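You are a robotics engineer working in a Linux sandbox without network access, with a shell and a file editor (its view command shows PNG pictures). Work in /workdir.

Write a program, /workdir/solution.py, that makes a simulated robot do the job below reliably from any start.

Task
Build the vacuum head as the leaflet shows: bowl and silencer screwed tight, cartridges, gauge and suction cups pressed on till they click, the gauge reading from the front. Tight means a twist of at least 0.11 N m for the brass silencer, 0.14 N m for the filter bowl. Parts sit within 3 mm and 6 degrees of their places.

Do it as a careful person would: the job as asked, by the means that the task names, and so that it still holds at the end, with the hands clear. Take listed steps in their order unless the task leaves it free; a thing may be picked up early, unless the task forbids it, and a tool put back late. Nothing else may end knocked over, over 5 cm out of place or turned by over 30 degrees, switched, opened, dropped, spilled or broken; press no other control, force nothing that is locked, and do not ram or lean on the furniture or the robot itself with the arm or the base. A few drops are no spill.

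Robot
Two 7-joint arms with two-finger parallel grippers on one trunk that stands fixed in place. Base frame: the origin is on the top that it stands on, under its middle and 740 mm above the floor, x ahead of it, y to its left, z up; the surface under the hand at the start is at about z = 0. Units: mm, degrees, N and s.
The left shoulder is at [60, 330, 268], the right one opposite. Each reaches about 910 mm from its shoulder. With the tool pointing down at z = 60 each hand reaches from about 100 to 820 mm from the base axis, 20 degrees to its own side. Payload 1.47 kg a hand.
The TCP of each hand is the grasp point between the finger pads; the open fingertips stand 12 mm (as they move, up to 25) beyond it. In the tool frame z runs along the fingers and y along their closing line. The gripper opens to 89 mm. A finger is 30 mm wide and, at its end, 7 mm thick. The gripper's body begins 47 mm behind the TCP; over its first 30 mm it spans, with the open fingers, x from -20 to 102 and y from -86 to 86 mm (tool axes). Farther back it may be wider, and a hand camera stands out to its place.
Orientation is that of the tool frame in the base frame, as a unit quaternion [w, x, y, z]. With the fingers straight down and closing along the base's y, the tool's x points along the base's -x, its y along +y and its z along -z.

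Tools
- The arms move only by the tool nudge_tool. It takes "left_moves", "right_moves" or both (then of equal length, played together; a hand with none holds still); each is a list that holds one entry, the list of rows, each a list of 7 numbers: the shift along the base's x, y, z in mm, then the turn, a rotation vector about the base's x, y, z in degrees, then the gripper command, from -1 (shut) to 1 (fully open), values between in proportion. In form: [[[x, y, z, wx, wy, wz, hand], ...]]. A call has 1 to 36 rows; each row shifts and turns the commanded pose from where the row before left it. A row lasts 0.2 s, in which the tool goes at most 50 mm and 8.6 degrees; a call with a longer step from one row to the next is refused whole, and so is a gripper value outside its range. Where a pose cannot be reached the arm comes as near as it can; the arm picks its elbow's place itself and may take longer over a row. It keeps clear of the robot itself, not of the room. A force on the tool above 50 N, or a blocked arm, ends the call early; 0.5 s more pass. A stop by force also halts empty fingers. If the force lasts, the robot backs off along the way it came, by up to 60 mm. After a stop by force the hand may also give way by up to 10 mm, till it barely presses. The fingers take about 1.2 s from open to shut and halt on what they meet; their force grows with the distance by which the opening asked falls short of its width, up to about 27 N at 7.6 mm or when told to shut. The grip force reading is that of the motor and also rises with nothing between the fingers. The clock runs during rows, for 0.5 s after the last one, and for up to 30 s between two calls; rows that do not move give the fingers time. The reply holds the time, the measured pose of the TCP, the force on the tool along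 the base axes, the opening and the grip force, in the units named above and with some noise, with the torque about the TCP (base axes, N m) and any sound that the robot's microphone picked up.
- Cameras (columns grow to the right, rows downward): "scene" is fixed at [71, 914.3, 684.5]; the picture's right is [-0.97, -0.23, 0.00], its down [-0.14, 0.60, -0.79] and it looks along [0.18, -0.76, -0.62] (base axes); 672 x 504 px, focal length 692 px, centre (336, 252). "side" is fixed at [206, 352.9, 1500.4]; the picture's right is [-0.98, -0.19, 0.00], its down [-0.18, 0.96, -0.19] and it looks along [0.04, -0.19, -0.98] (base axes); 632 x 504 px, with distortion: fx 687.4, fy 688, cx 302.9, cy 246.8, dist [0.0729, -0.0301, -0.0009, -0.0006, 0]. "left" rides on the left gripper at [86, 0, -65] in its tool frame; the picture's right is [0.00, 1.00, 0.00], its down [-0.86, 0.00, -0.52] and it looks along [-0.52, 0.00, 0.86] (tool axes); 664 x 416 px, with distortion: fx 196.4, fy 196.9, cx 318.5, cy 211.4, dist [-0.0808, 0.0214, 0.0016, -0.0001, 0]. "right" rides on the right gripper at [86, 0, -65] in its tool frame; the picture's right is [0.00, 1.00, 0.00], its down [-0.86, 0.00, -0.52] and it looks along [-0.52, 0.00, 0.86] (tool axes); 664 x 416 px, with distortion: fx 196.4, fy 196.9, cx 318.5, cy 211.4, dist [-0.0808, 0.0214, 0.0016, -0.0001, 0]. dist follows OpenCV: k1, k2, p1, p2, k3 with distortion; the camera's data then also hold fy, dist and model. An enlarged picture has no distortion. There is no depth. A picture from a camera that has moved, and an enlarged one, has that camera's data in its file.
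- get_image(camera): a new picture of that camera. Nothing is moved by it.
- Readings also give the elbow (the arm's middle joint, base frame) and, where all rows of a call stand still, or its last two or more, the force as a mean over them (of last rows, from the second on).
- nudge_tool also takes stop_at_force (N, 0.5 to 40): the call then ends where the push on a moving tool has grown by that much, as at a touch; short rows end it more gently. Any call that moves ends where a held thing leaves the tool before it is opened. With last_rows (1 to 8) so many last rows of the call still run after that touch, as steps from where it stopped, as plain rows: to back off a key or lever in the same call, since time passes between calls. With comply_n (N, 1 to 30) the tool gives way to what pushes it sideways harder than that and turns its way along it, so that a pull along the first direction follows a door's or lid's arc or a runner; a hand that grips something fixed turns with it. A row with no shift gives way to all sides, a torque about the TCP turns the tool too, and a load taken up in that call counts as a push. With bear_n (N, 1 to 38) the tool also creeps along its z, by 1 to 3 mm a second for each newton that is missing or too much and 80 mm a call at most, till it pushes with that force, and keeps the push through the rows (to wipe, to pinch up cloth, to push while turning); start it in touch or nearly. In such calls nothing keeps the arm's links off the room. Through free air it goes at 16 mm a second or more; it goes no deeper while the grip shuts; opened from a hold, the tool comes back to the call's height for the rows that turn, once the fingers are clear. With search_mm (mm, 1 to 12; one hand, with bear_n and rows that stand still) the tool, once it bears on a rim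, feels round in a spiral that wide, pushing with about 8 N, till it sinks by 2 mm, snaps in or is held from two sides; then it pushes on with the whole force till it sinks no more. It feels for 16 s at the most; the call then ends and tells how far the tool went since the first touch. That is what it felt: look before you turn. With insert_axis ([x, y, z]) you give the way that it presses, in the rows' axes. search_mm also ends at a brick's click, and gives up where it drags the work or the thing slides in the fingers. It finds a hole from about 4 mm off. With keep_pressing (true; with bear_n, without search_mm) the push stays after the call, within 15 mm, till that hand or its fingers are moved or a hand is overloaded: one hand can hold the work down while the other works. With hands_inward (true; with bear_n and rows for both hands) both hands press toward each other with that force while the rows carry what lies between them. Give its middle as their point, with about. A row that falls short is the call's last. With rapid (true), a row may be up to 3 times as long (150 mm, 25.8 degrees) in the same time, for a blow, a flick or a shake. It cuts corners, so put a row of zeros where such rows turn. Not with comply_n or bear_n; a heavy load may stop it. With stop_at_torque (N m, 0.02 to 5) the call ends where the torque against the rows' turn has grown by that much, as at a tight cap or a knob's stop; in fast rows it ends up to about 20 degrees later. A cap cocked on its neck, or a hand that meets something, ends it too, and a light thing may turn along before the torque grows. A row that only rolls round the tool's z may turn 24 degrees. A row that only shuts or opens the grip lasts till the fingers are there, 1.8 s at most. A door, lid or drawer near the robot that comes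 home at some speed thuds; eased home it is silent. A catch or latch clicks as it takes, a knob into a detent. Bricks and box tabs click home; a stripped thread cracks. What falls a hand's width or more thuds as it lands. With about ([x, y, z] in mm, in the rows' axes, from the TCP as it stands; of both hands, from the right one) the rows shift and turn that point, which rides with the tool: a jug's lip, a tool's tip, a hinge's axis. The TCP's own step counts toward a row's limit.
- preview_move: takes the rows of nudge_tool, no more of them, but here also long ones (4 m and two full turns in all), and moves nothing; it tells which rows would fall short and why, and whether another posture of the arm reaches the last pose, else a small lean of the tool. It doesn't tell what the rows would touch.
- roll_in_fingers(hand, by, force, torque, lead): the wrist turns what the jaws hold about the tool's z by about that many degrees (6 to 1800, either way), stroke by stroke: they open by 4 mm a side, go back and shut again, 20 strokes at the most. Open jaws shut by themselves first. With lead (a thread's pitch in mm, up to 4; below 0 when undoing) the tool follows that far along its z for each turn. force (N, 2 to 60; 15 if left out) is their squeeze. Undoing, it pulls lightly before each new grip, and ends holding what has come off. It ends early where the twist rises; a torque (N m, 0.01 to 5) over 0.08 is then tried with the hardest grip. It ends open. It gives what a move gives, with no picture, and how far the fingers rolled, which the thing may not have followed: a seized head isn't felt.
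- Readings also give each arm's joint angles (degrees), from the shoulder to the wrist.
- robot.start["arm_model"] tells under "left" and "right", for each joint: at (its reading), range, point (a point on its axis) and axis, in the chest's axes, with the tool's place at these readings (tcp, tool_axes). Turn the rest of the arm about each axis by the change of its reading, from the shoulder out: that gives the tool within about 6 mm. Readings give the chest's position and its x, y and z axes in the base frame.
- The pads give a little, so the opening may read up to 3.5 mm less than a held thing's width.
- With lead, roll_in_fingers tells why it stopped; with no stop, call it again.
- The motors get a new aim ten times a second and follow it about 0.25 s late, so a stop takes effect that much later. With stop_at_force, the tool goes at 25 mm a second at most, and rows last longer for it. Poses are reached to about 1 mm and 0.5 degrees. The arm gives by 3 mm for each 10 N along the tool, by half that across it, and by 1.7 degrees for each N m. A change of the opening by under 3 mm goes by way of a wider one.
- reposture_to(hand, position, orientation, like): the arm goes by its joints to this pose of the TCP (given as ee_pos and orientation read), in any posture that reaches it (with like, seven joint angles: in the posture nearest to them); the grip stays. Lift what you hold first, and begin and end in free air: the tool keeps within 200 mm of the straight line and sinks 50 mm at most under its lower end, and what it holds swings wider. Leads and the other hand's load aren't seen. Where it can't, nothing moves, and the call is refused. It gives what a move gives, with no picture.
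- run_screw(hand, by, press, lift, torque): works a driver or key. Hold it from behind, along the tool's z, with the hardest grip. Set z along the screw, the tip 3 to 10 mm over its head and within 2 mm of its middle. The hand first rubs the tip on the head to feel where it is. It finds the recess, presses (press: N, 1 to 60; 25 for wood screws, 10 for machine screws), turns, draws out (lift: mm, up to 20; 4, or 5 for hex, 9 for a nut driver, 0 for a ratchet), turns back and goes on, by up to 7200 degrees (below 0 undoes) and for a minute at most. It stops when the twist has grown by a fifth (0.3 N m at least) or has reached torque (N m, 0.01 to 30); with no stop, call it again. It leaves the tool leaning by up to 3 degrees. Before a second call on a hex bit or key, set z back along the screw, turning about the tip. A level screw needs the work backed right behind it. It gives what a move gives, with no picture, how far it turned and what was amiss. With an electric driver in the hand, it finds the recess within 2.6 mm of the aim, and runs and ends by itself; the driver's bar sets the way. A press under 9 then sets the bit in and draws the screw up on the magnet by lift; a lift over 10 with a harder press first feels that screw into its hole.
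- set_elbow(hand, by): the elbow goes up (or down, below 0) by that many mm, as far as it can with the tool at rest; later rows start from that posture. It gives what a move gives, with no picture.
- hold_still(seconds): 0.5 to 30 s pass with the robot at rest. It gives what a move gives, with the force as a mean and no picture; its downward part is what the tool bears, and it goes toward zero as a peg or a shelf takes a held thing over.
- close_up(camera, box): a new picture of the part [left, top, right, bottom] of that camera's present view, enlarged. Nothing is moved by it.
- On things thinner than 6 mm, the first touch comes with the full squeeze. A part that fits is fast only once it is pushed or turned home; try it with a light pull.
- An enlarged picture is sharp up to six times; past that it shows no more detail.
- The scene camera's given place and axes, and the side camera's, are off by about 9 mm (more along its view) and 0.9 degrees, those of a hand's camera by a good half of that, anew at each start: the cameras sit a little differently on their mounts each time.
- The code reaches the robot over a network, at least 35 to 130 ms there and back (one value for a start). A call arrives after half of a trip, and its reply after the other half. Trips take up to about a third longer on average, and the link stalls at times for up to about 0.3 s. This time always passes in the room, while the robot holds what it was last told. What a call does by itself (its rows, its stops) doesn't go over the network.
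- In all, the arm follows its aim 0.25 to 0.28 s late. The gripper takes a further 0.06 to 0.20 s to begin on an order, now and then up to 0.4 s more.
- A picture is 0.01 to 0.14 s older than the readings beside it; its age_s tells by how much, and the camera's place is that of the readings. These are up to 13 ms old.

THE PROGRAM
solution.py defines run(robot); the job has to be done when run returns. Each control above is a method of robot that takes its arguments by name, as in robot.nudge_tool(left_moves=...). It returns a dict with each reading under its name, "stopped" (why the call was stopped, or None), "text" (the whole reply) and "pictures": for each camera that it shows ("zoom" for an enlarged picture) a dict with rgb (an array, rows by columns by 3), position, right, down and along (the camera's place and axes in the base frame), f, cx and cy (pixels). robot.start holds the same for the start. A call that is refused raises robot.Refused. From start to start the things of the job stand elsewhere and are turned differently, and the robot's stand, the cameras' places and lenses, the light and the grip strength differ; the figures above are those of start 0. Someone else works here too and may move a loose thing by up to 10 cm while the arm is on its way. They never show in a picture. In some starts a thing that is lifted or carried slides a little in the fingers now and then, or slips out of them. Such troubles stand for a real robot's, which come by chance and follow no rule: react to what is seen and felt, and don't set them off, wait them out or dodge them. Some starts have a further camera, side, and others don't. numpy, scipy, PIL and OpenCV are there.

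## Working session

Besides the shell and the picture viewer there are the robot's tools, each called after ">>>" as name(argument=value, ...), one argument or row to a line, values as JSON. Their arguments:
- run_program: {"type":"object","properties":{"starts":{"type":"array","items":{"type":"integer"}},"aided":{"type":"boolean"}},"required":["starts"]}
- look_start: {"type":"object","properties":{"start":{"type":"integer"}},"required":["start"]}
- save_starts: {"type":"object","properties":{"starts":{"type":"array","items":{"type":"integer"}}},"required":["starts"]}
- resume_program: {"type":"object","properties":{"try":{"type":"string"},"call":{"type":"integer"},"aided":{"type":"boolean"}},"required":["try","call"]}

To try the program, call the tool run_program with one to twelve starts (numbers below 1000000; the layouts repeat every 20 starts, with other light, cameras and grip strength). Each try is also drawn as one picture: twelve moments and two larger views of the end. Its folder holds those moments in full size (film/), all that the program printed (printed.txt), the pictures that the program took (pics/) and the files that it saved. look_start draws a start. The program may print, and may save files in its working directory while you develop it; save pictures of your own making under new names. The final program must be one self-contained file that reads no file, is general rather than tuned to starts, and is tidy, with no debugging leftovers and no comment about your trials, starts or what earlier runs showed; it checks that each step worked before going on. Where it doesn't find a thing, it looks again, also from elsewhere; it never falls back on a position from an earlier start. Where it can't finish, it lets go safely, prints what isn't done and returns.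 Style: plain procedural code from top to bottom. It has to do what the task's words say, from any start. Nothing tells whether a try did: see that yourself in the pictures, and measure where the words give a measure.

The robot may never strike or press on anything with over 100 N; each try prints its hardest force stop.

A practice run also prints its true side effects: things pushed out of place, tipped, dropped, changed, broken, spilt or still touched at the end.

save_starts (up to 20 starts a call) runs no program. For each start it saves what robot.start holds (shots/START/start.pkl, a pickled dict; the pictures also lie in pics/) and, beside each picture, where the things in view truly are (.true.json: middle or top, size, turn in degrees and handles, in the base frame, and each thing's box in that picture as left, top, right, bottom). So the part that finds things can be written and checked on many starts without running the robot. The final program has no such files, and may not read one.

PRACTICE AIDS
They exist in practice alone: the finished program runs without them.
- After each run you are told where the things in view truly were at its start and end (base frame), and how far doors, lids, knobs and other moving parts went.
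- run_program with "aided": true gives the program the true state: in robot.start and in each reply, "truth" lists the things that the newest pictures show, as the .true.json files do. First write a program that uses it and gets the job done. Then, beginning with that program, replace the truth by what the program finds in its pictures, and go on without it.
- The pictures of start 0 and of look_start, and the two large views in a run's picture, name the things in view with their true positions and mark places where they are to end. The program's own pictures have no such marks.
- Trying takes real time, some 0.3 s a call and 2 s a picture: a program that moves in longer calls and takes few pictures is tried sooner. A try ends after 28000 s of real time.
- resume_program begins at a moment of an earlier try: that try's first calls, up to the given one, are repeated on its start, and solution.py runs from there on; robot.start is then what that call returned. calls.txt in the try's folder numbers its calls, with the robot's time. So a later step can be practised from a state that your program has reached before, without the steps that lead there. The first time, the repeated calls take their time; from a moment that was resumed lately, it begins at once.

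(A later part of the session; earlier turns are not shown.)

```bash
cd /workdir && ls && cat src/10_motion.py
```

```text
dev.py
geo.py
mont.py
pics
runs
shots
solution.py
src
start0
xlib.py
"""Builds the vacuum head with two arms, guided by the hand cameras and the wrist force.

Units are mm, degrees and N. A pose is a 4 x 4 matrix in the base frame. A part's own frame
has its origin in the middle of its foot and its z along its axis.
"""
from types import SimpleNamespace

import cv2
import numpy as np
from scipy.ndimage import gaussian_filter1d, map_coordinates
from scipy.optimize import least_squares
from scipy.spatial.transform import Rotation

HANDS = ("left", "right")
SIDE = {"left": 1.0, "right": -1.0}
UP = np.array([0.0, 0.0, 1.0])
FULL_GAP = 89.0
TRAVEL_Z = 235.0

cell = SimpleNamespace()  # the robot, its last reply and all that is known about the table


class Trouble(Exception):
    """A step did not work out; the caller looks again and retries."""


# ---------------------------------------------------------------- geometry

def unit(v):
    return v / np.maximum(np.linalg.norm(v, axis=-1, keepdims=True), 1e-9)


def wrap(angle):
    return (angle + 180.0) % 360.0 - 180.0


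def heading(v):
    return np.degrees(np.arctan2(v[1], v[0]))


def level(angle):
    """The level unit vector with this heading."""
    return np.array([np.cos(np.radians(angle)), np.sin(np.radians(angle)), 0.0])


def frame(origin=(0, 0, 0), yaw=0.0, tilt=0.0):
    """A pose turned by yaw about the vertical, whose z leans by tilt toward its own x."""
    c, s = np.cos(np.radians(yaw)), np.sin(np.radians(yaw))
    ct, st = np.cos(np.radians(tilt)), np.sin(np.radians(tilt))
    return np.array([[c * ct, -s, c * st, origin[0]],
                     [s * ct, c, s * st, origin[1]],
                     [-st, 0.0, ct, origin[2]],
                     [0.0, 0.0, 0.0, 1.0]])


def tool_frame(origin, yaw, pitch=0.0):
    """Fingers down, camera side toward yaw; a positive pitch raises the camera side."""
    return frame(origin, yaw, -pitch) @ np.diag([1.0, -1.0, -1.0, 1.0])


def yaw_and_pitch(tool):
    yaw = heading(-tool[:3, 1]) - 90.0
    return wrap(yaw), np.degrees(np.arctan2(tool[:3, 2] @ level(yaw), -tool[2, 2]))


def apply(pose, points):
    return np.asarray(points, float) @ pose[:3, :3].T + pose[:3, 3]


def shifted(pose, by):
    moved = pose.copy()
    moved[:3, 3] += by
    return moved


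def at_height(pose, z):
    return shifted(pose, UP * (z - pose[2, 3]))


def turn_between(a, b):
    return Rotation.from_matrix(b[:3, :3] @ a[:3, :3].T).as_rotvec(degrees=True)


# ---------------------------------------------------------------- arms

UPPER_ARM, FOREARM, WRIST_OFFSET, WRIST_TO_TCP = 297.7, 351.2, 76.0, 247.0


def finger_reach(gap):
    """How far the fingertips stand beyond the TCP at this opening."""
    return np.sqrt(55.0 ** 2 - (gap / 2 - 9.0) ** 2) - 29.9


def posture(hand, tool):
    """Shoulder-to-wrist distance and last joint's angle with the elbow straight up."""
    shoulder, axis = cell.shoulder[hand], tool[:3, 2]
    behind = tool[:3, 3] - WRIST_TO_TCP * axis
    elbow = shoulder + UP * 100.0
    for _ in range(4):
        inward = unit(np.cross(axis, np.cross(elbow - behind, axis)))
        arm = behind + WRIST_OFFSET * inward - shoulder
        span = np.linalg.norm(arm)
        cos = np.clip((UPPER_ARM ** 2 + span ** 2 - FOREARM ** 2) / (2 * UPPER_ARM * span), -1, 1)
        above = unit(np.cross(arm, np.cross(UP, arm)))
        elbow = shoulder + UPPER_ARM * (cos * arm / span + np.sqrt(1 - cos ** 2) * above)
    return span, np.degrees(np.arctan2(inward @ tool[:3, 1], -inward @ tool[:3, 0]))


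def measured(hand):
    w, x, y, z = cell.reply[hand + "_orientation"]
    pose = np.eye(4)
    pose[:3, :3] = Rotation.from_quat([x, y, z, w]).as_matrix()
    pose[:3, 3] = cell.reply[hand + "_ee_pos"]
    return pose


def finger_gap(hand):
    return cell.reply[hand + "_finger_gap"]


def rows_through(start, poses, gap):
    grip = float(np.clip(2 * gap / FULL_GAP - 1, -1, 1))
    return [[*map(float, b[:3, 3] - a[:3, 3]), *map(float, turn_between(a, b)), grip]
            for a, b in zip([start, *poses], poses)]


def follow(hand, poses, gap=None, **options):
    """Runs the tool through the poses, one to a row. False if it was stopped on the way."""
    if gap is not None:
        cell.gap[hand] = gap
    for first in range(0, len(poses), 36):
        some = poses[first:first + 36]
        rows = rows_through(cell.aim[hand], some, cell.gap[hand])
        cell.reply = cell.robot.nudge_tool(**{hand + "_moves": [rows]}, **options)
        cell.heard += str(cell.reply.get("heard") or "")
        real = measured(hand)
        astray = (np.linalg.norm(real[:3, 3] - some[-1][:3, 3]) > 4.0
                  or np.linalg.norm(turn_between(real, some[-1])) > 2.0)
        stopped = bool(cell.reply["stopped"])
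        cell.aim[hand] = real if stopped or astray or "bear_n" in options else some[-1]
        if stopped:
            return False
    return True


def line(start, end, step):
    """Poses along a straight line, with no row longer than step."""
    shift, turn = end[:3, 3] - start[:3, 3], turn_between(start, end)
    count = int(np.ceil(max(np.linalg.norm(shift) / step, np.linalg.norm(turn) / 6.0, 1e-3)))
    poses = []
    for share in np.arange(1, count + 1) / count:
        pose = shifted(start, share * shift)
        pose[:3, :3] = Rotation.from_rotvec(share * turn, degrees=True).as_matrix() @ start[:3, :3]
        poses.append(pose)
    return poses


def glide(hand, goal, step=25.0, gap=None, **options):
    return follow(hand, line(cell.aim[hand], goal, step), gap, **options)


def settle(hand, goal, within=0.5):
    """Takes up the small error with which the arm reaches a pose."""
    for _ in range(4):
        error = goal[:3, 3] - measured(hand)[:3, 3]
        if np.linalg.norm(error[:2]) < within and abs(error[2]) < 2 * within:
            return
        follow(hand, [shifted(goal, cell.aim[hand][:3, 3] - goal[:3, 3] + 0.7 * np.clip(error, -8, 8))])


def set_gap(hand, gap):
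    follow(hand, [cell.aim[hand]], gap)


def crossing(hand, start, end, step):
    """Poses from start to end that keep off the arm's own column and within its wrist's range."""
    (yaw0, pitch0), (yaw1, pitch1) = yaw_and_pitch(start), yaw_and_pitch(end)
    column = cell.shoulder[hand] * [1, 1, 0]

    def pose_at(share, turn):
        origin = start[:3, 3] + share * (end[:3, 3] - start[:3, 3])
        ends = [np.linalg.norm((p[:3, 3] - column)[:2]) for p in (start, end)]
        least = min(ends[0] + share * (ends[1] - ends[0]), 240.0)
        out = (origin - column) * [1, 1, 0]
        origin = origin + unit(out) * max(least - np.linalg.norm(out), 0.0)
        return tool_frame(origin, yaw0 + share * turn, pitch0 + share * (pitch1 - pitch0))

    def wrist_travel(turn):
        angles = [posture(hand, pose_at(share, turn))[1] for share in np.linspace(0, 1, 13)]
        return np.abs(np.diff(angles)).sum()

    short = wrap(yaw1 - yaw0)
    turn = min((short, short - np.copysign(360.0, short)), key=wrist_travel)
    track = np.array([pose_at(share, turn)[:3, 3] for share in np.linspace(0, 1, 13)])
    longest = 12 * np.linalg.norm(np.diff(track, axis=0), axis=1).max()
    count = int(np.ceil(max(longest / step, np.hypot(turn, pitch1 - pitch0) / 7.5, 1e-3)))
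    pace = np.array([0.4] + [1.0] * count + [0.4]) if count > 2 else np.ones(count)
    return [pose_at(share, turn) for share in np.cumsum(pace) / pace.sum()]


def route(hand, start, goal, height=TRAVEL_Z, step=40.0):
    """Straight up to the height, across, and straight down to the goal."""
    over_start = at_height(start, max(start[2, 3], height))
    over_goal = at_height(goal, max(goal[2, 3], height))
    poses = line(start, over_start, 25.0) if height > start[2, 3] else []
    poses += crossing(hand, over_start, over_goal, step)
    return poses + (line(over_goal, goal, 25.0) if height > goal[2, 3] else [])


def reachable(hand, poses):
    """Asks the robot whether the arm can follow these poses from where it is."""
    some = poses[::-1][::int(np.ceil(len(poses) / 36))][::-1]
    rows = rows_through(cell.aim[hand], some, cell.gap[hand])
    try:
        reply = cell.robot.preview_move(**{hand + "_moves": [rows]})
    except cell.robot.Refused:
        return False
    return "fall short" not in reply["text"]


def travel(hand, goal, gap=None, height=TRAVEL_Z, step=40.0):
    if not follow(hand, route(hand, cell.aim[hand], goal, height, step), gap):
        raise Trouble("the %s arm was stopped: %s" % (hand, cell.reply["stopped"]))
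    if np.linalg.norm(measured(hand)[:3, 3] - goal[:3, 3]) > 8.0:
        raise Trouble("the %s arm fell short" % hand)


def rest_pose(hand):
    outward = 55.0 * SIDE[hand]
    return tool_frame(cell.shoulder[hand] * [1, 1, 0] + 330.0 * level(outward) + UP * 330.0, outward)


def park(hand):
    if np.linalg.norm(cell.aim[hand][:3, 3] - rest_pose(hand)[:3, 3]) > 20.0:
        follow(hand, route(hand, cell.aim[hand], rest_pose(hand), step=45.0))


def make_room(hand):
    """Sends the other arm aside."""
    park("left" if hand == "right" else "right")


def connect(robot):
    cell.robot, cell.reply, cell.heard = robot, robot.start, ""
    chest = np.array(robot.start["chest position"])
    cell.shoulder = {hand: chest + robot.start["arm_model"][hand]["point"][1] for hand in HANDS}
    cell.aim = {hand: measured(hand) for hand in HANDS}
    cell.gap = {hand: FULL_GAP for hand in HANDS}
    cell.lens = {hand: robot.start["pictures"][hand] for hand in HANDS}
    cell.mount_error = {hand: np.zeros(7) for hand in HANDS}
    cell.camera_in_tool = {hand: np.linalg.inv(measured(hand)) @ view_of(hand, cell.lens[hand]).nominal
                           for hand in HANDS}
```

```bash
cd /workdir && cat src/20_camera.py && cat dev.py && ls src runs && sed -n '/^def run/,$p' solution.py | head -120
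```

```text
# ---------------------------------------------------------------- cameras

def view_of(hand, picture):
    """A hand camera's picture with the tool's pose at that moment."""
    pose = np.eye(4)
    axes = np.column_stack([picture["right"], picture["down"], picture["along"]])
    pose[:3, :3] = Rotation.from_matrix(axes).as_matrix()
    pose[:3, 3] = picture["position"]
    return SimpleNamespace(hand=hand, rgb=picture["rgb"], nominal=pose, tool=measured(hand),
                           gap=finger_gap(hand), f=picture["f"], dist=picture.get("dist"),
                           centre=np.array([picture["cx"], picture["cy"]]), cache={})


def camera_pose(view, error=None):
    """The camera's pose with its mounting error (shift, turn, focal length in %) taken out."""
    error = cell.mount_error[view.hand] if error is None else error
    mount = np.eye(4)
    mount[:3, :3] = cv2.Rodrigues(np.radians(error[3:6]))[0]
    mount[:3, 3] = error[:3]
    return view.nominal @ mount, view.f * (1 + error[6] / 100)


def lens_gain(view, flat):
    if view.dist is None:
        return 1.0
    r2 = (flat ** 2).sum(-1, keepdims=True)
    return 1 + view.dist[0] * r2 + view.dist[1] * r2 ** 2


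def project(view, points):
    pose, f = camera_pose(view)
    local = (np.asarray(points, float) - pose[:3, 3]) @ pose[:3, :3]
    flat = local[..., :2] / np.maximum(local[..., 2:], 1.0)
    return view.centre + f * flat * lens_gain(view, flat)


def on_plane(view, pixels, z, error=None):
    """Where the rays through these pixels meet the level plane at height z."""
    pose, f = camera_pose(view, error)
    bent = flat = (np.asarray(pixels, float) - view.centre) / f
    for _ in range(0 if view.dist is None else 12):
        flat = bent / lens_gain(view, flat)
    rays = np.concatenate([flat, np.ones_like(flat[..., :1])], -1) @ pose[:3, :3].T
    return pose[:3, 3] + rays * (z - pose[2, 3]) / np.minimum(rays[..., 2:], -1e-3)


def pixels_per_mm(view, point):
    pose, f = camera_pose(view)
    return f / max((point - pose[:3, 3]) @ pose[:3, 2], 1.0)


def in_picture(view, pixels, margin=1):
    rows, columns = view.rgb.shape[:2]
    return ((pixels >= margin) & (pixels < np.array([columns, rows]) - 1 - margin)).all(-1)


def sample(image, pixels):
    return map_coordinates(image, [pixels[..., 1], pixels[..., 0]], order=1, mode="nearest")


def look(hand, target, radius):
    """An enlarged picture that holds a ball of this radius round the target."""
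    whole = view_of(hand, cell.lens[hand])
    whole.nominal = measured(hand) @ cell.camera_in_tool[hand]
    rows, columns = whole.rgb.shape[:2]
    half = np.clip(radius * pixels_per_mm(whole, target), rows / 12, rows / 2) * np.array([columns / rows, 1])
    middle = np.clip(project(whole, target), half, np.array([columns, rows]) - half)
    reply = cell.robot.close_up(camera=hand, box=[*map(float, middle - half), *map(float, middle + half)])
    return view_of(hand, reply["pictures"]["zoom"])




# ======== development logger (not part of the final program)
import pickle as _pickle, time as _time
_LOG = []
_view_of = view_of
def view_of(hand, picture):
    v = _view_of(hand, picture)
    if picture is not cell.lens.get(hand) :
        ok, png = cv2.imencode('.png', picture['rgb'])
        d = dict(v.__dict__); d['rgb'] = png; d['cache'] = {}
        d.update(tag=getattr(cell, 'tag', ''), truth=cell.reply.get('truth'), clock=cell.reply['clock'], mount=cell.mount_error[hand].copy())
        _LOG.append(d); v.index = len(_LOG) - 1; v.log = d
    return v
_run = run
def run(robot):
    t0 = _time.time()
    try:
        _run(robot)
    finally:
        keep = {k: v for k, v in cell.__dict__.items() if k in ('block', 'mount_error', 'shoulder', 'camera_in_tool', 'table_colour')}
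        _pickle.dump(dict(views=_LOG, cell=keep, start={k: v for k, v in robot.start.items()}), open('log.pkl', 'wb'))
        print('real time %.0f' % (_time.time() - t0))
runs:
002_start2
003_start0
004_start0
005_start0
006_start0
007_start0
008_start11
008_start14
008_start25
008_start42

src:
10_motion.py
20_camera.py
def run(robot):
    connect(robot)
    T={(t['name'],tuple(t['centre'])):t for t in robot.start['truth']}.values()
    s=[t for t in T if 'silencer' in t['name']][0]['centre']; B=np.array([s[0]+145,s[1]+18,50.])
    def J(h,tag):
        print(tag,h,cell.reply['clock'],measured(h)[:3,3],np.round(posture(h,measured(h))),cell.reply[h+'_joint angles'])
    for h in ('right','left'):
        make_room(h); J(h,'start')
        az=heading(B-cell.shoulder[h])
        for psi,z in ((120,190),(0,270),(-110,190)):
            cell.tag='cal'; travel(h,tool_frame([B[0],B[1],z],az+psi*SIDE[h]*-1)); look(h,B,105); J(h,'cal')
        for dy in ((-30,-290) if h=='right' else (200,440)):
            cell.tag='survey'; travel(h,tool_frame([380,B[1]+dy+SIDE[h]*30,350],90*SIDE[h])); look(h,np.array([380,B[1]+dy+SIDE[h]*45,0]),235); J(h,'survey')
        cell.tag='full'; view_of(h,robot.get_image(camera=h)['pictures'][h])
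        done=set()
        for t in sorted(T,key=lambda t:(-t['tilt'],t['centre'][1]*-SIDE[h])):
            p=np.array(t['centre']); r=np.linalg.norm((p-cell.shoulder[h])[:2])
            if t['name'] in done or not 215<r<650 or (h=='right')!=(p[1]<B[1]-30) or p[0]>B[0]+130 and abs(p[1]-B[1])<300: continue
            done.add(t['name']); az=heading(p-cell.shoulder[h])
            near=abs(p[0]-B[0])<200 and abs(p[1]-B[1])<270
            cell.tag='pre '+t['name']; g=tool_frame([p[0],p[1],165 if near else 110],az-SIDE[h]*100)
            print(reachable(h,route(h,cell.aim[h],g)),end=' ')
            travel(h,g,gap=50); look(h,p,70)
    print(robot.preview_move(left_moves=[[[0,0,10,0,0,0,1]]])['text'])


# ======== development logger (not part of the final program)
import pickle as _pickle, time as _time
_LOG = []
_view_of = view_of
def view_of(hand, picture):
    v = _view_of(hand, picture)
    if picture is not cell.lens.get(hand) :
        ok, png = cv2.imencode('.png', picture['rgb'])
        d = dict(v.__dict__); d['rgb'] = png; d['cache'] = {}
        d.update(tag=getattr(cell, 'tag', ''), truth=cell.reply.get('truth'), clock=cell.reply['clock'], mount=cell.mount_error[hand].copy())
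        _LOG.append(d); v.index = len(_LOG) - 1; v.log = d
    return v
_run = run
def run(robot):
    t0 = _time.time()
    try:
        _run(robot)
    finally:
        keep = {k: v for k, v in cell.__dict__.items() if k in ('block', 'mount_error', 'shoulder', 'camera_in_tool', 'table_colour')}
        _pickle.dump(dict(views=_LOG, cell=keep, start={k: v for k, v in robot.start.items()}), open('log.pkl', 'wb'))
        print('real time %.0f' % (_time.time() - t0))
```

```bash
cd /workdir && cat > lab.py <<'EOF'
"""offline helpers: load src + a log"""
import pickle, glob, json, numpy as np, cv2
from types import SimpleNamespace
G={}
def src(files=None):
    code=''.join(open(f).read()+'\n' for f in (files or sorted(glob.glob('src/*.py'))))
    open('/tmp/_sol.py','w').write(code)
    exec(compile(code,'/tmp/_sol.py','exec'),G)
    return G
def load(run):
    d=pickle.load(open(f'runs/{run}/log.pkl','rb'))
    views=[]
    for i,v in enumerate(d['views']):
        v=dict(v); v['rgb']=cv2.imdecode(v['rgb'],cv2.IMREAD_COLOR); v['cache']={}; v['index']=i
        views.append(SimpleNamespace(**v))
    class R: start=d['start']
    G['connect'](R)
    for k,x in d['cell'].items(): setattr(G['cell'],k,x)
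    return views,d
def save(name,rgb): cv2.imwrite(name,rgb[...,::-1] if rgb.ndim==3 else rgb)
def mont(name,ims,cols,w):
    ims=[cv2.resize(i,(w,int(round(w*ims[0].shape[0]/ims[0].shape[1]))),interpolation=cv2.INTER_AREA) for i in ims]
    while len(ims)%cols: ims.append(np.zeros_like(ims[0]))
    save(name,np.vstack([np.hstack(ims[i:i+cols]) for i in range(0,len(ims),cols)]))
def label(im,t):
    im=im.copy(); cv2.putText(im,t,(8,int(im.shape[1]/28)),0,im.shape[1]/900,(255,0,0),max(1,im.shape[1]//450)); return im
EOF
python3 -c "
from lab import *
src()
for r in ('008_start11','008_start14','008_start25','008_start42'):
    V,d=load(r)
    print(r,[(v.index,v.hand[0],v.tag) for v in V], V[3].rgb.shape)
V,d=load('008_start11')
mont('/tmp/a.png',[label(v.rgb,f'{v.index} {v.tag}') for v in V if v.tag=='survey'],2,900)
print(json.dumps(d['start']['truth'][:3]))
print(d['start']['pictures'].keys())
"; tail -30 runs/008_start42/printed.txt
```

```text
008_start11 [(0, 'r', 'cal'), (1, 'r', 'cal'), (2, 'r', 'cal'), (3, 'r', 'survey'), (4, 'r', 'survey'), (5, 'r', 'full'), (6, 'r', 'pre blue suction cup'), (7, 'r', 'pre vacuum gauge'), (8, 'l', 'cal'), (9, 'l', 'cal'), (10, 'l', 'cal'), (11, 'l', 'survey'), (12, 'l', 'survey'), (13, 'l', 'full'), (14, 'l', 'pre ejector cartridge'), (15, 'l', 'pre orange buffer sleeve'), (16, 'l', 'pre filter bowl'), (17, 'l', 'pre filter element'), (18, 'l', 'pre tie bar'), (19, 'l', 'pre brass silencer')] (415, 664, 3)
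008_start14 [(0, 'r', 'cal'), (1, 'r', 'cal'), (2, 'r', 'cal'), (3, 'r', 'survey'), (4, 'r', 'survey'), (5, 'r', 'full'), (6, 'r', 'pre blue suction cup'), (7, 'r', 'pre tie bar'), (8, 'r', 'pre vacuum gauge'), (9, 'l', 'cal'), (10, 'l', 'cal'), (11, 'l', 'cal'), (12, 'l', 'survey'), (13, 'l', 'survey'), (14, 'l', 'full'), (15, 'l', 'pre ejector cartridge'), (16, 'l', 'pre orange buffer sleeve'), (17, 'l', 'pre filter bowl'), (18, 'l', 'pre tie bar'), (19, 'l', 'pre brass silencer')] (415, 664, 3)
008_start25 [(0, 'r', 'cal'), (1, 'r', 'cal'), (2, 'r', 'cal'), (3, 'r', 'survey'), (4, 'r', 'survey'), (5, 'r', 'full'), (6, 'r', 'pre blue suction cup'), (7, 'r', 'pre vacuum gauge'), (8, 'l', 'cal'), (9, 'l', 'cal'), (10, 'l', 'cal'), (11, 'l', 'survey'), (12, 'l', 'survey'), (13, 'l', 'full'), (14, 'l', 'pre filter bowl'), (15, 'l', 'pre orange buffer sleeve'), (16, 'l', 'pre tie bar'), (17, 'l', 'pre ejector cartridge'), (18, 'l', 'pre filter element'), (19, 'l', 'pre brass silencer')] (415, 664, 3)
008_start42 [(0, 'r', 'cal'), (1, 'r', 'cal'), (2, 'r', 'cal'), (3, 'r', 'survey'), (4, 'r', 'survey'), (5, 'r', 'full'), (6, 'r', 'pre blue suction cup')] (415, 664, 3)
[{"name": "filter element", "centre": [318.0, 109.0, 18.0], "size": [24.0, 24.0, 36.0], "yaw": -116.0, "tilt": 0, "foot_top_z": [0.0, 36.0]}, {"name": "orange buffer sleeve", "centre": [559.0, 414.0, 20.0], "size": [22.0, 22.0, 40.0], "yaw": 159.0, "tilt": 0, "foot_top_z": [0.0, 40.0]}, {"name": "orange buffer sleeve", "centre": [647.0, 293.0, 20.0], "size": [22.0, 22.0, 40.0], "yaw": -116.0, "tilt": 0, "foot_top_z": [0.0, 40.0]}]
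dict_keys(['scene', 'right', 'left', 'side'])
start right 4.4 [509.1   8.3 305.3] [ 563. -143.] [21.2, 17.7, 19.5, 82.7, -5.9, 80.5, -139.2]
cal right 7.4 [368.1 249.8 190.6] [ 605. -120.] [47.5, 42.6, 24.2, 65.1, -16.5, 75.5, -112.1]
cal right 12.1 [368.5 250.2 270. ] [632.   0.] [59.0, 42.4, 6.1, 49.4, -4.1, 88.2, 1.7]
cal right 16.6 [368.3 250.9 191. ] [607. 110.] [69.9, 41.5, -13.0, 64.7, 8.9, 74.9, 105.8]
survey right 19.4 [380.3 190.2 349.9] [629. 148.] [69.1, 33.9, -20.2, 51.3, 11.2, 96.5, 143.3]
survey right 21.9 [380.4 -69.2 348.9] [471. 129.] [70.7, -14.5, -27.3, 110.3, -6.5, 82.6, 134.8]
True False real time 30
Traceback (most recent call last):
  File "solution.py", line 368, in run
    _run(robot)
    ~~~~^^^^^^^
  File "solution.py", line 348, in run
    travel(h,g,gap=50); look(h,p,70)
    ~~~~~~^^^^^^^^^^^^
  File "solution.py", line 225, in travel
    raise Trouble("the %s arm fell short" % hand)
<run_path>.Trouble: the right arm fell short
```

View /tmp/a.png

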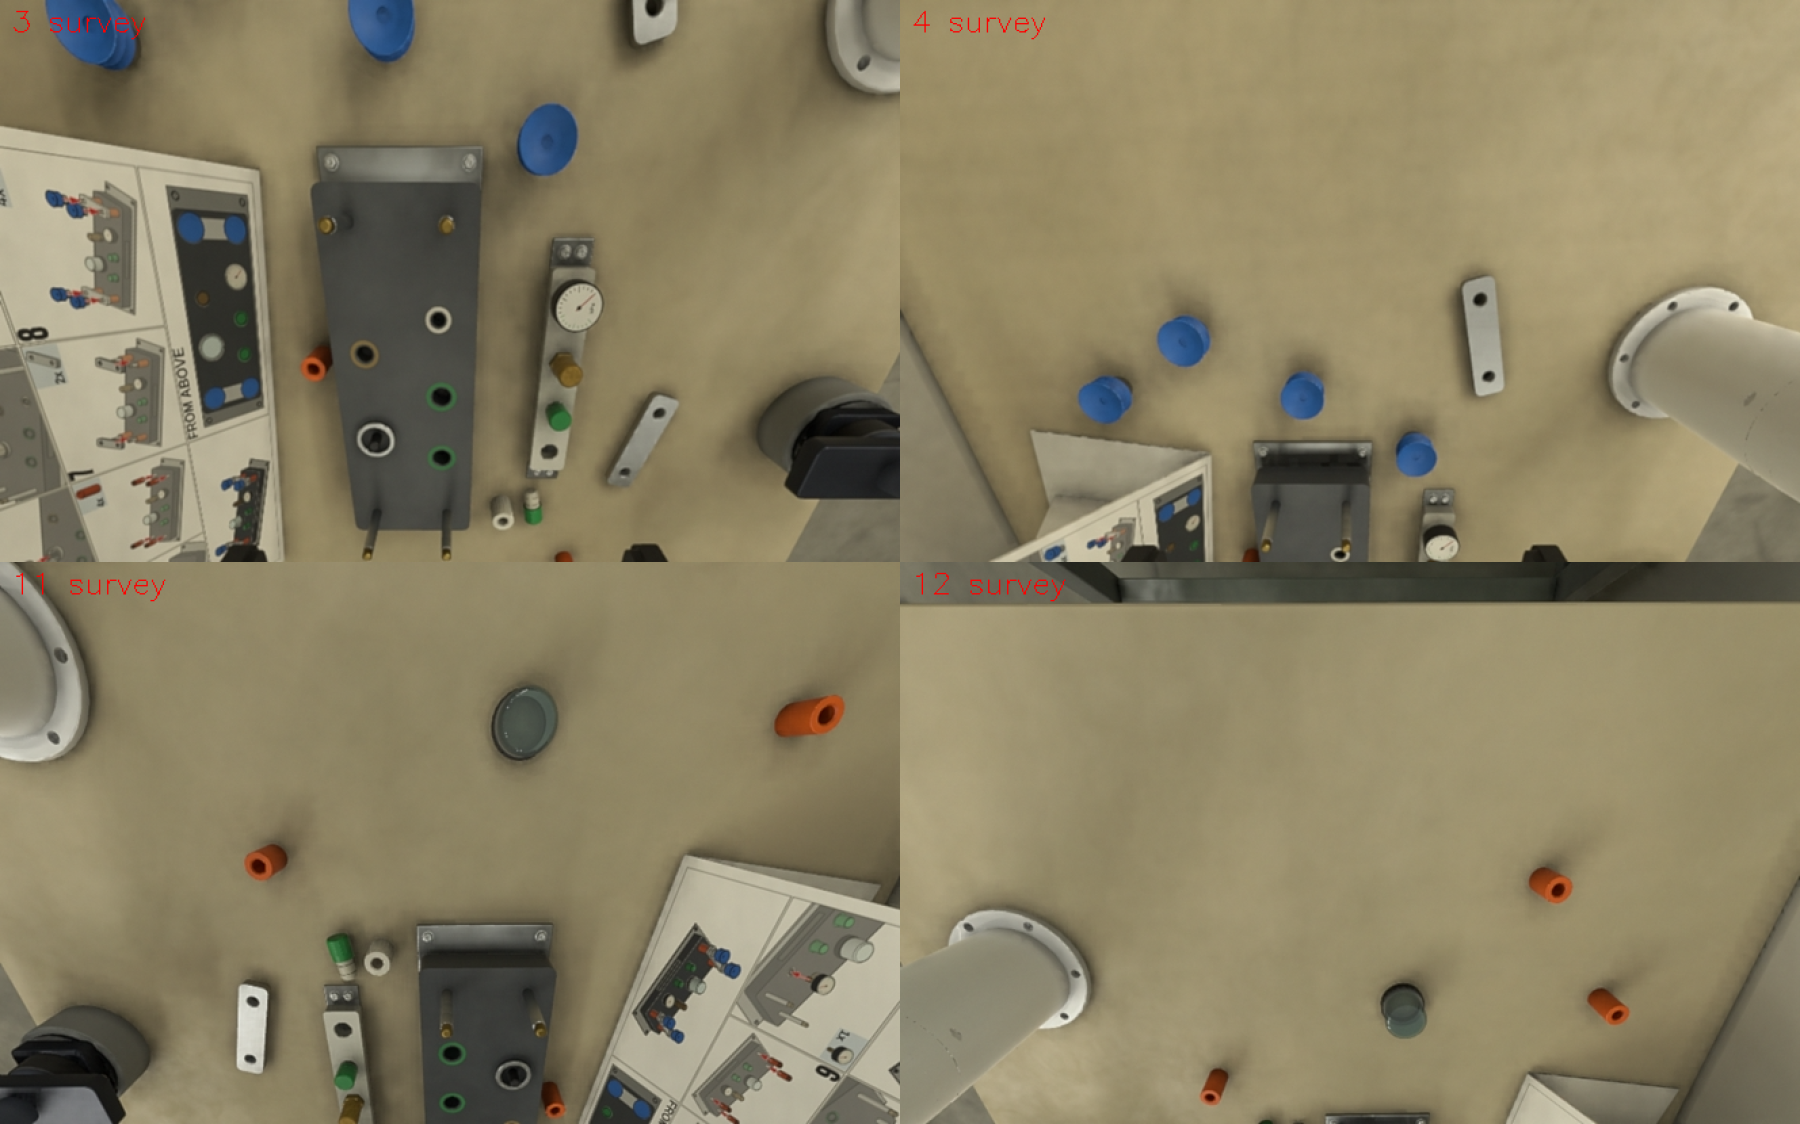

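```bash
cd /workdir && python3 -c "
from lab import *
src()
ims=[]
for r in ('008_start14','008_start25','008_start42'):
    V,d=load(r)
    ims+=[label(v.rgb,f'{r[9:]} {v.index} {v.tag}') for v in V if v.tag=='survey']
mont('/tmp/a.png',ims,3,620)
ims=[]
for r in ('008_start11','008_start14','008_start25'):
    V,d=load(r)
    ims+=[label(v.rgb,f'{r[9:]} {v.index} {v.tag}') for v in V if v.tag[:3]=='pre']
mont('/tmp/b.png',ims,5,380)
"; python3 - <<'EOF'
import json,glob,numpy as np
for s in range(20):
    T={}
    for f in glob.glob(f'/workdir/shots/{s}/pics/*.true.json')+glob.glob(f'/workdir/shots/{s}/*.true.json'):
        d=json.load(open(f))
        for t in (d if isinstance(d,list) else d.get('things',d)):
            T[(t['name'],tuple(t['centre']))]=t
    sil=[t for t in T.values() if 'silencer' in t['name']][0]['centre']; B=np.array([sil[0]+145,sil[1]+18])
    short={'filter element':'E','orange buffer sleeve':'S','filter bowl':'B','blue suction cup':'C','tie bar':'T','ejector cartridge':'K','vacuum gauge':'G','brass silencer':'L'}
    out=[]
    for t in sorted(T.values(),key=lambda t:t['name']):
        p=np.array(t['centre'][:2])-B
        if abs(p[0]+145)<2 and -80<p[1]<80: continue
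        out.append(f"{short[t['name']]}({p[0]:.0f},{p[1]:.0f}"+(f",{t['yaw']:.0f}°" if t['name']in('tie bar','vacuum gauge') or t['tilt'] else '')+(',lie' if t['tilt'] else '')+")")
    print(s,B,' '.join(out))
EOF
```

```text
0 [368.  50.] C(-93,-240) C(20,-265) C(102,-237) C(195,-322) B(99,235) E(-158,313) S(-248,189) S(-23,429) S(32,255) S(147,333) T(-154,186,-127°) T(-195,-197,153°)
1 [368. 100.] C(0,-255) C(-50,-330) C(73,-244) C(41,-330) B(79,401) E(-104,78) S(-117,229) S(44,306) S(-88,-11) S(1,435) T(-239,77,20°) T(-244,-145,96°)
2 [368. 250.] C(-145,-221) C(-98,-315) C(17,-245) C(197,-299) K(-128,112) B(80,291) E(145,326) S(105,189) S(210,345) S(-82,98) S(121,125) T(-247,298,31°) T(113,-58,17°)
3 [368.   0.] C(-101,-240) C(7,-348) C(95,-218) C(78,-340) B(112,291) E(100,101) S(113,-25) S(-98,90) S(-95,266) S(-211,122) T(-48,394,101°) T(-241,-84,125°)
4 [418.  50.] C(-3,-256) C(-13,-356) C(77,-263) C(91,-350) B(52,295) E(109,26) S(71,351) S(-86,265) S(-15,245) S(-109,178) T(-176,254,92°) T(-92,-299,179°)
5 [418. -50.] C(2,-233) C(2,-367) C(94,-246) C(122,-353) B(-10,338) E(-248,37) S(41,221) S(-126,287) S(-171,211) S(-82,120) T(98,230,13°) T(-211,-281,-109°) G(-166,-175,139°)
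6 [368. -50.] C(-46,-239) C(-67,-352) C(29,-232) C(176,-270) B(49,240) E(109,179) S(-84,89) S(42,343) S(169,368) S(-51,257) T(-170,288,114°) T(-249,-11,-72°) G(-175,-133,-127°)
7 [368.  50.] C(-149,-169) C(-52,-387) C(102,-179) C(38,-332) K(-198,131) B(7,301) E(-17,379) S(-40,238) S(103,94) S(-138,350) S(-125,222) T(-256,11,-104°) T(-140,-269,89°)
8 [418.   0.] C(-132,-264) C(-51,-321) C(106,-216) C(1,-250) B(66,327) E(-186,349) S(97,249) S(100,200) S(123,-34) S(181,262) T(-69,268,66°) T(-131,-396,100°)
9 [418.   0.] C(-28,-232) C(-3,-338) C(150,-214) C(81,-271) B(86,437) E(-10,270) S(-254,310) S(95,292) S(-37,360) S(113,231) T(-218,155,166°) T(-253,-20,-49°)
10 [418.   0.] C(7,-239) C(-18,-312) C(141,-231) C(151,-325) B(90,118) E(13,298) S(146,348) S(126,-68) S(118,51) S(-56,402) T(-220,-64,170°) T(-117,-278,-43°)
11 [418. -50.] C(-108,-185) C(4,-249) C(193,-245) C(107,-301) K(-137,155,10°,lie) B(21,340) E(-100,159) S(141,464) S(229,343) S(84,-18) S(-187,245) T(-244,72,164°) T(-166,-297,15°)
12 [418.   0.] C(-47,-260) C(-39,-330) C(34,-261) C(56,-393) K(-159,193) B(-2,241) E(73,250) S(133,-79) S(-15,370) S(98,127) S(-169,271) T(-248,173,-39°) T(-245,-121,-106°)
13 [418. -50.] C(-114,-239) C(-31,-245) C(113,-263) C(133,-343) K(-216,163) B(68,363) E(-191,283) S(111,430) S(-112,195) S(-62,234) S(62,199) T(-59,353,-171°) T(-246,-45,31°)
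14 [418. 100.] C(-117,-226) C(-85,-344) C(-15,-244) C(5,-343) K(-139,155,176°,lie) B(56,264) E(-190,154) S(-120,427) S(-25,226) S(-207,211) S(38,340) T(-250,38,-162°) T(-271,-121,131°)
15 [418.   0.] C(-102,-211) C(-43,-372) C(94,-238) C(2,-249) K(-93,164) B(10,370) E(-185,162) S(-15,223) S(-243,-9) S(32,245) S(-65,438) T(-185,398,144°) T(-238,-161,-158°)
16 [418. -50.] C(-78,-275) C(-83,-349) C(54,-265) C(14,-325) B(34,242) E(-156,197) S(168,252) S(-213,340) S(-204,166) S(116,142) T(-87,284,-103°) T(24,-388,-93°)
17 [418.   0.] C(-20,-241) C(-139,-291) C(132,-223) C(-15,-379) B(42,324) E(-87,55) S(65,257) S(-212,154) S(-114,457) S(-10,391) T(-248,66,156°) T(-221,-145,70°)
18 [418.  50.] C(-92,-230) C(-21,-280) C(71,-258) C(177,-326) K(-177,185) B(39,397) E(98,-26) S(240,305) S(2,298) S(-133,293) S(-231,182) T(-246,-2,44°) T(-120,-291,-94°)
19 [418. -50.] C(-47,-251) C(-97,-335) C(82,-231) C(82,-292) B(74,305) E(-17,288) S(155,359) S(220,259) S(135,272) S(-231,263) T(-228,135,-144°) T(-167,-220,96°) G(-135,-109,-10°)
```

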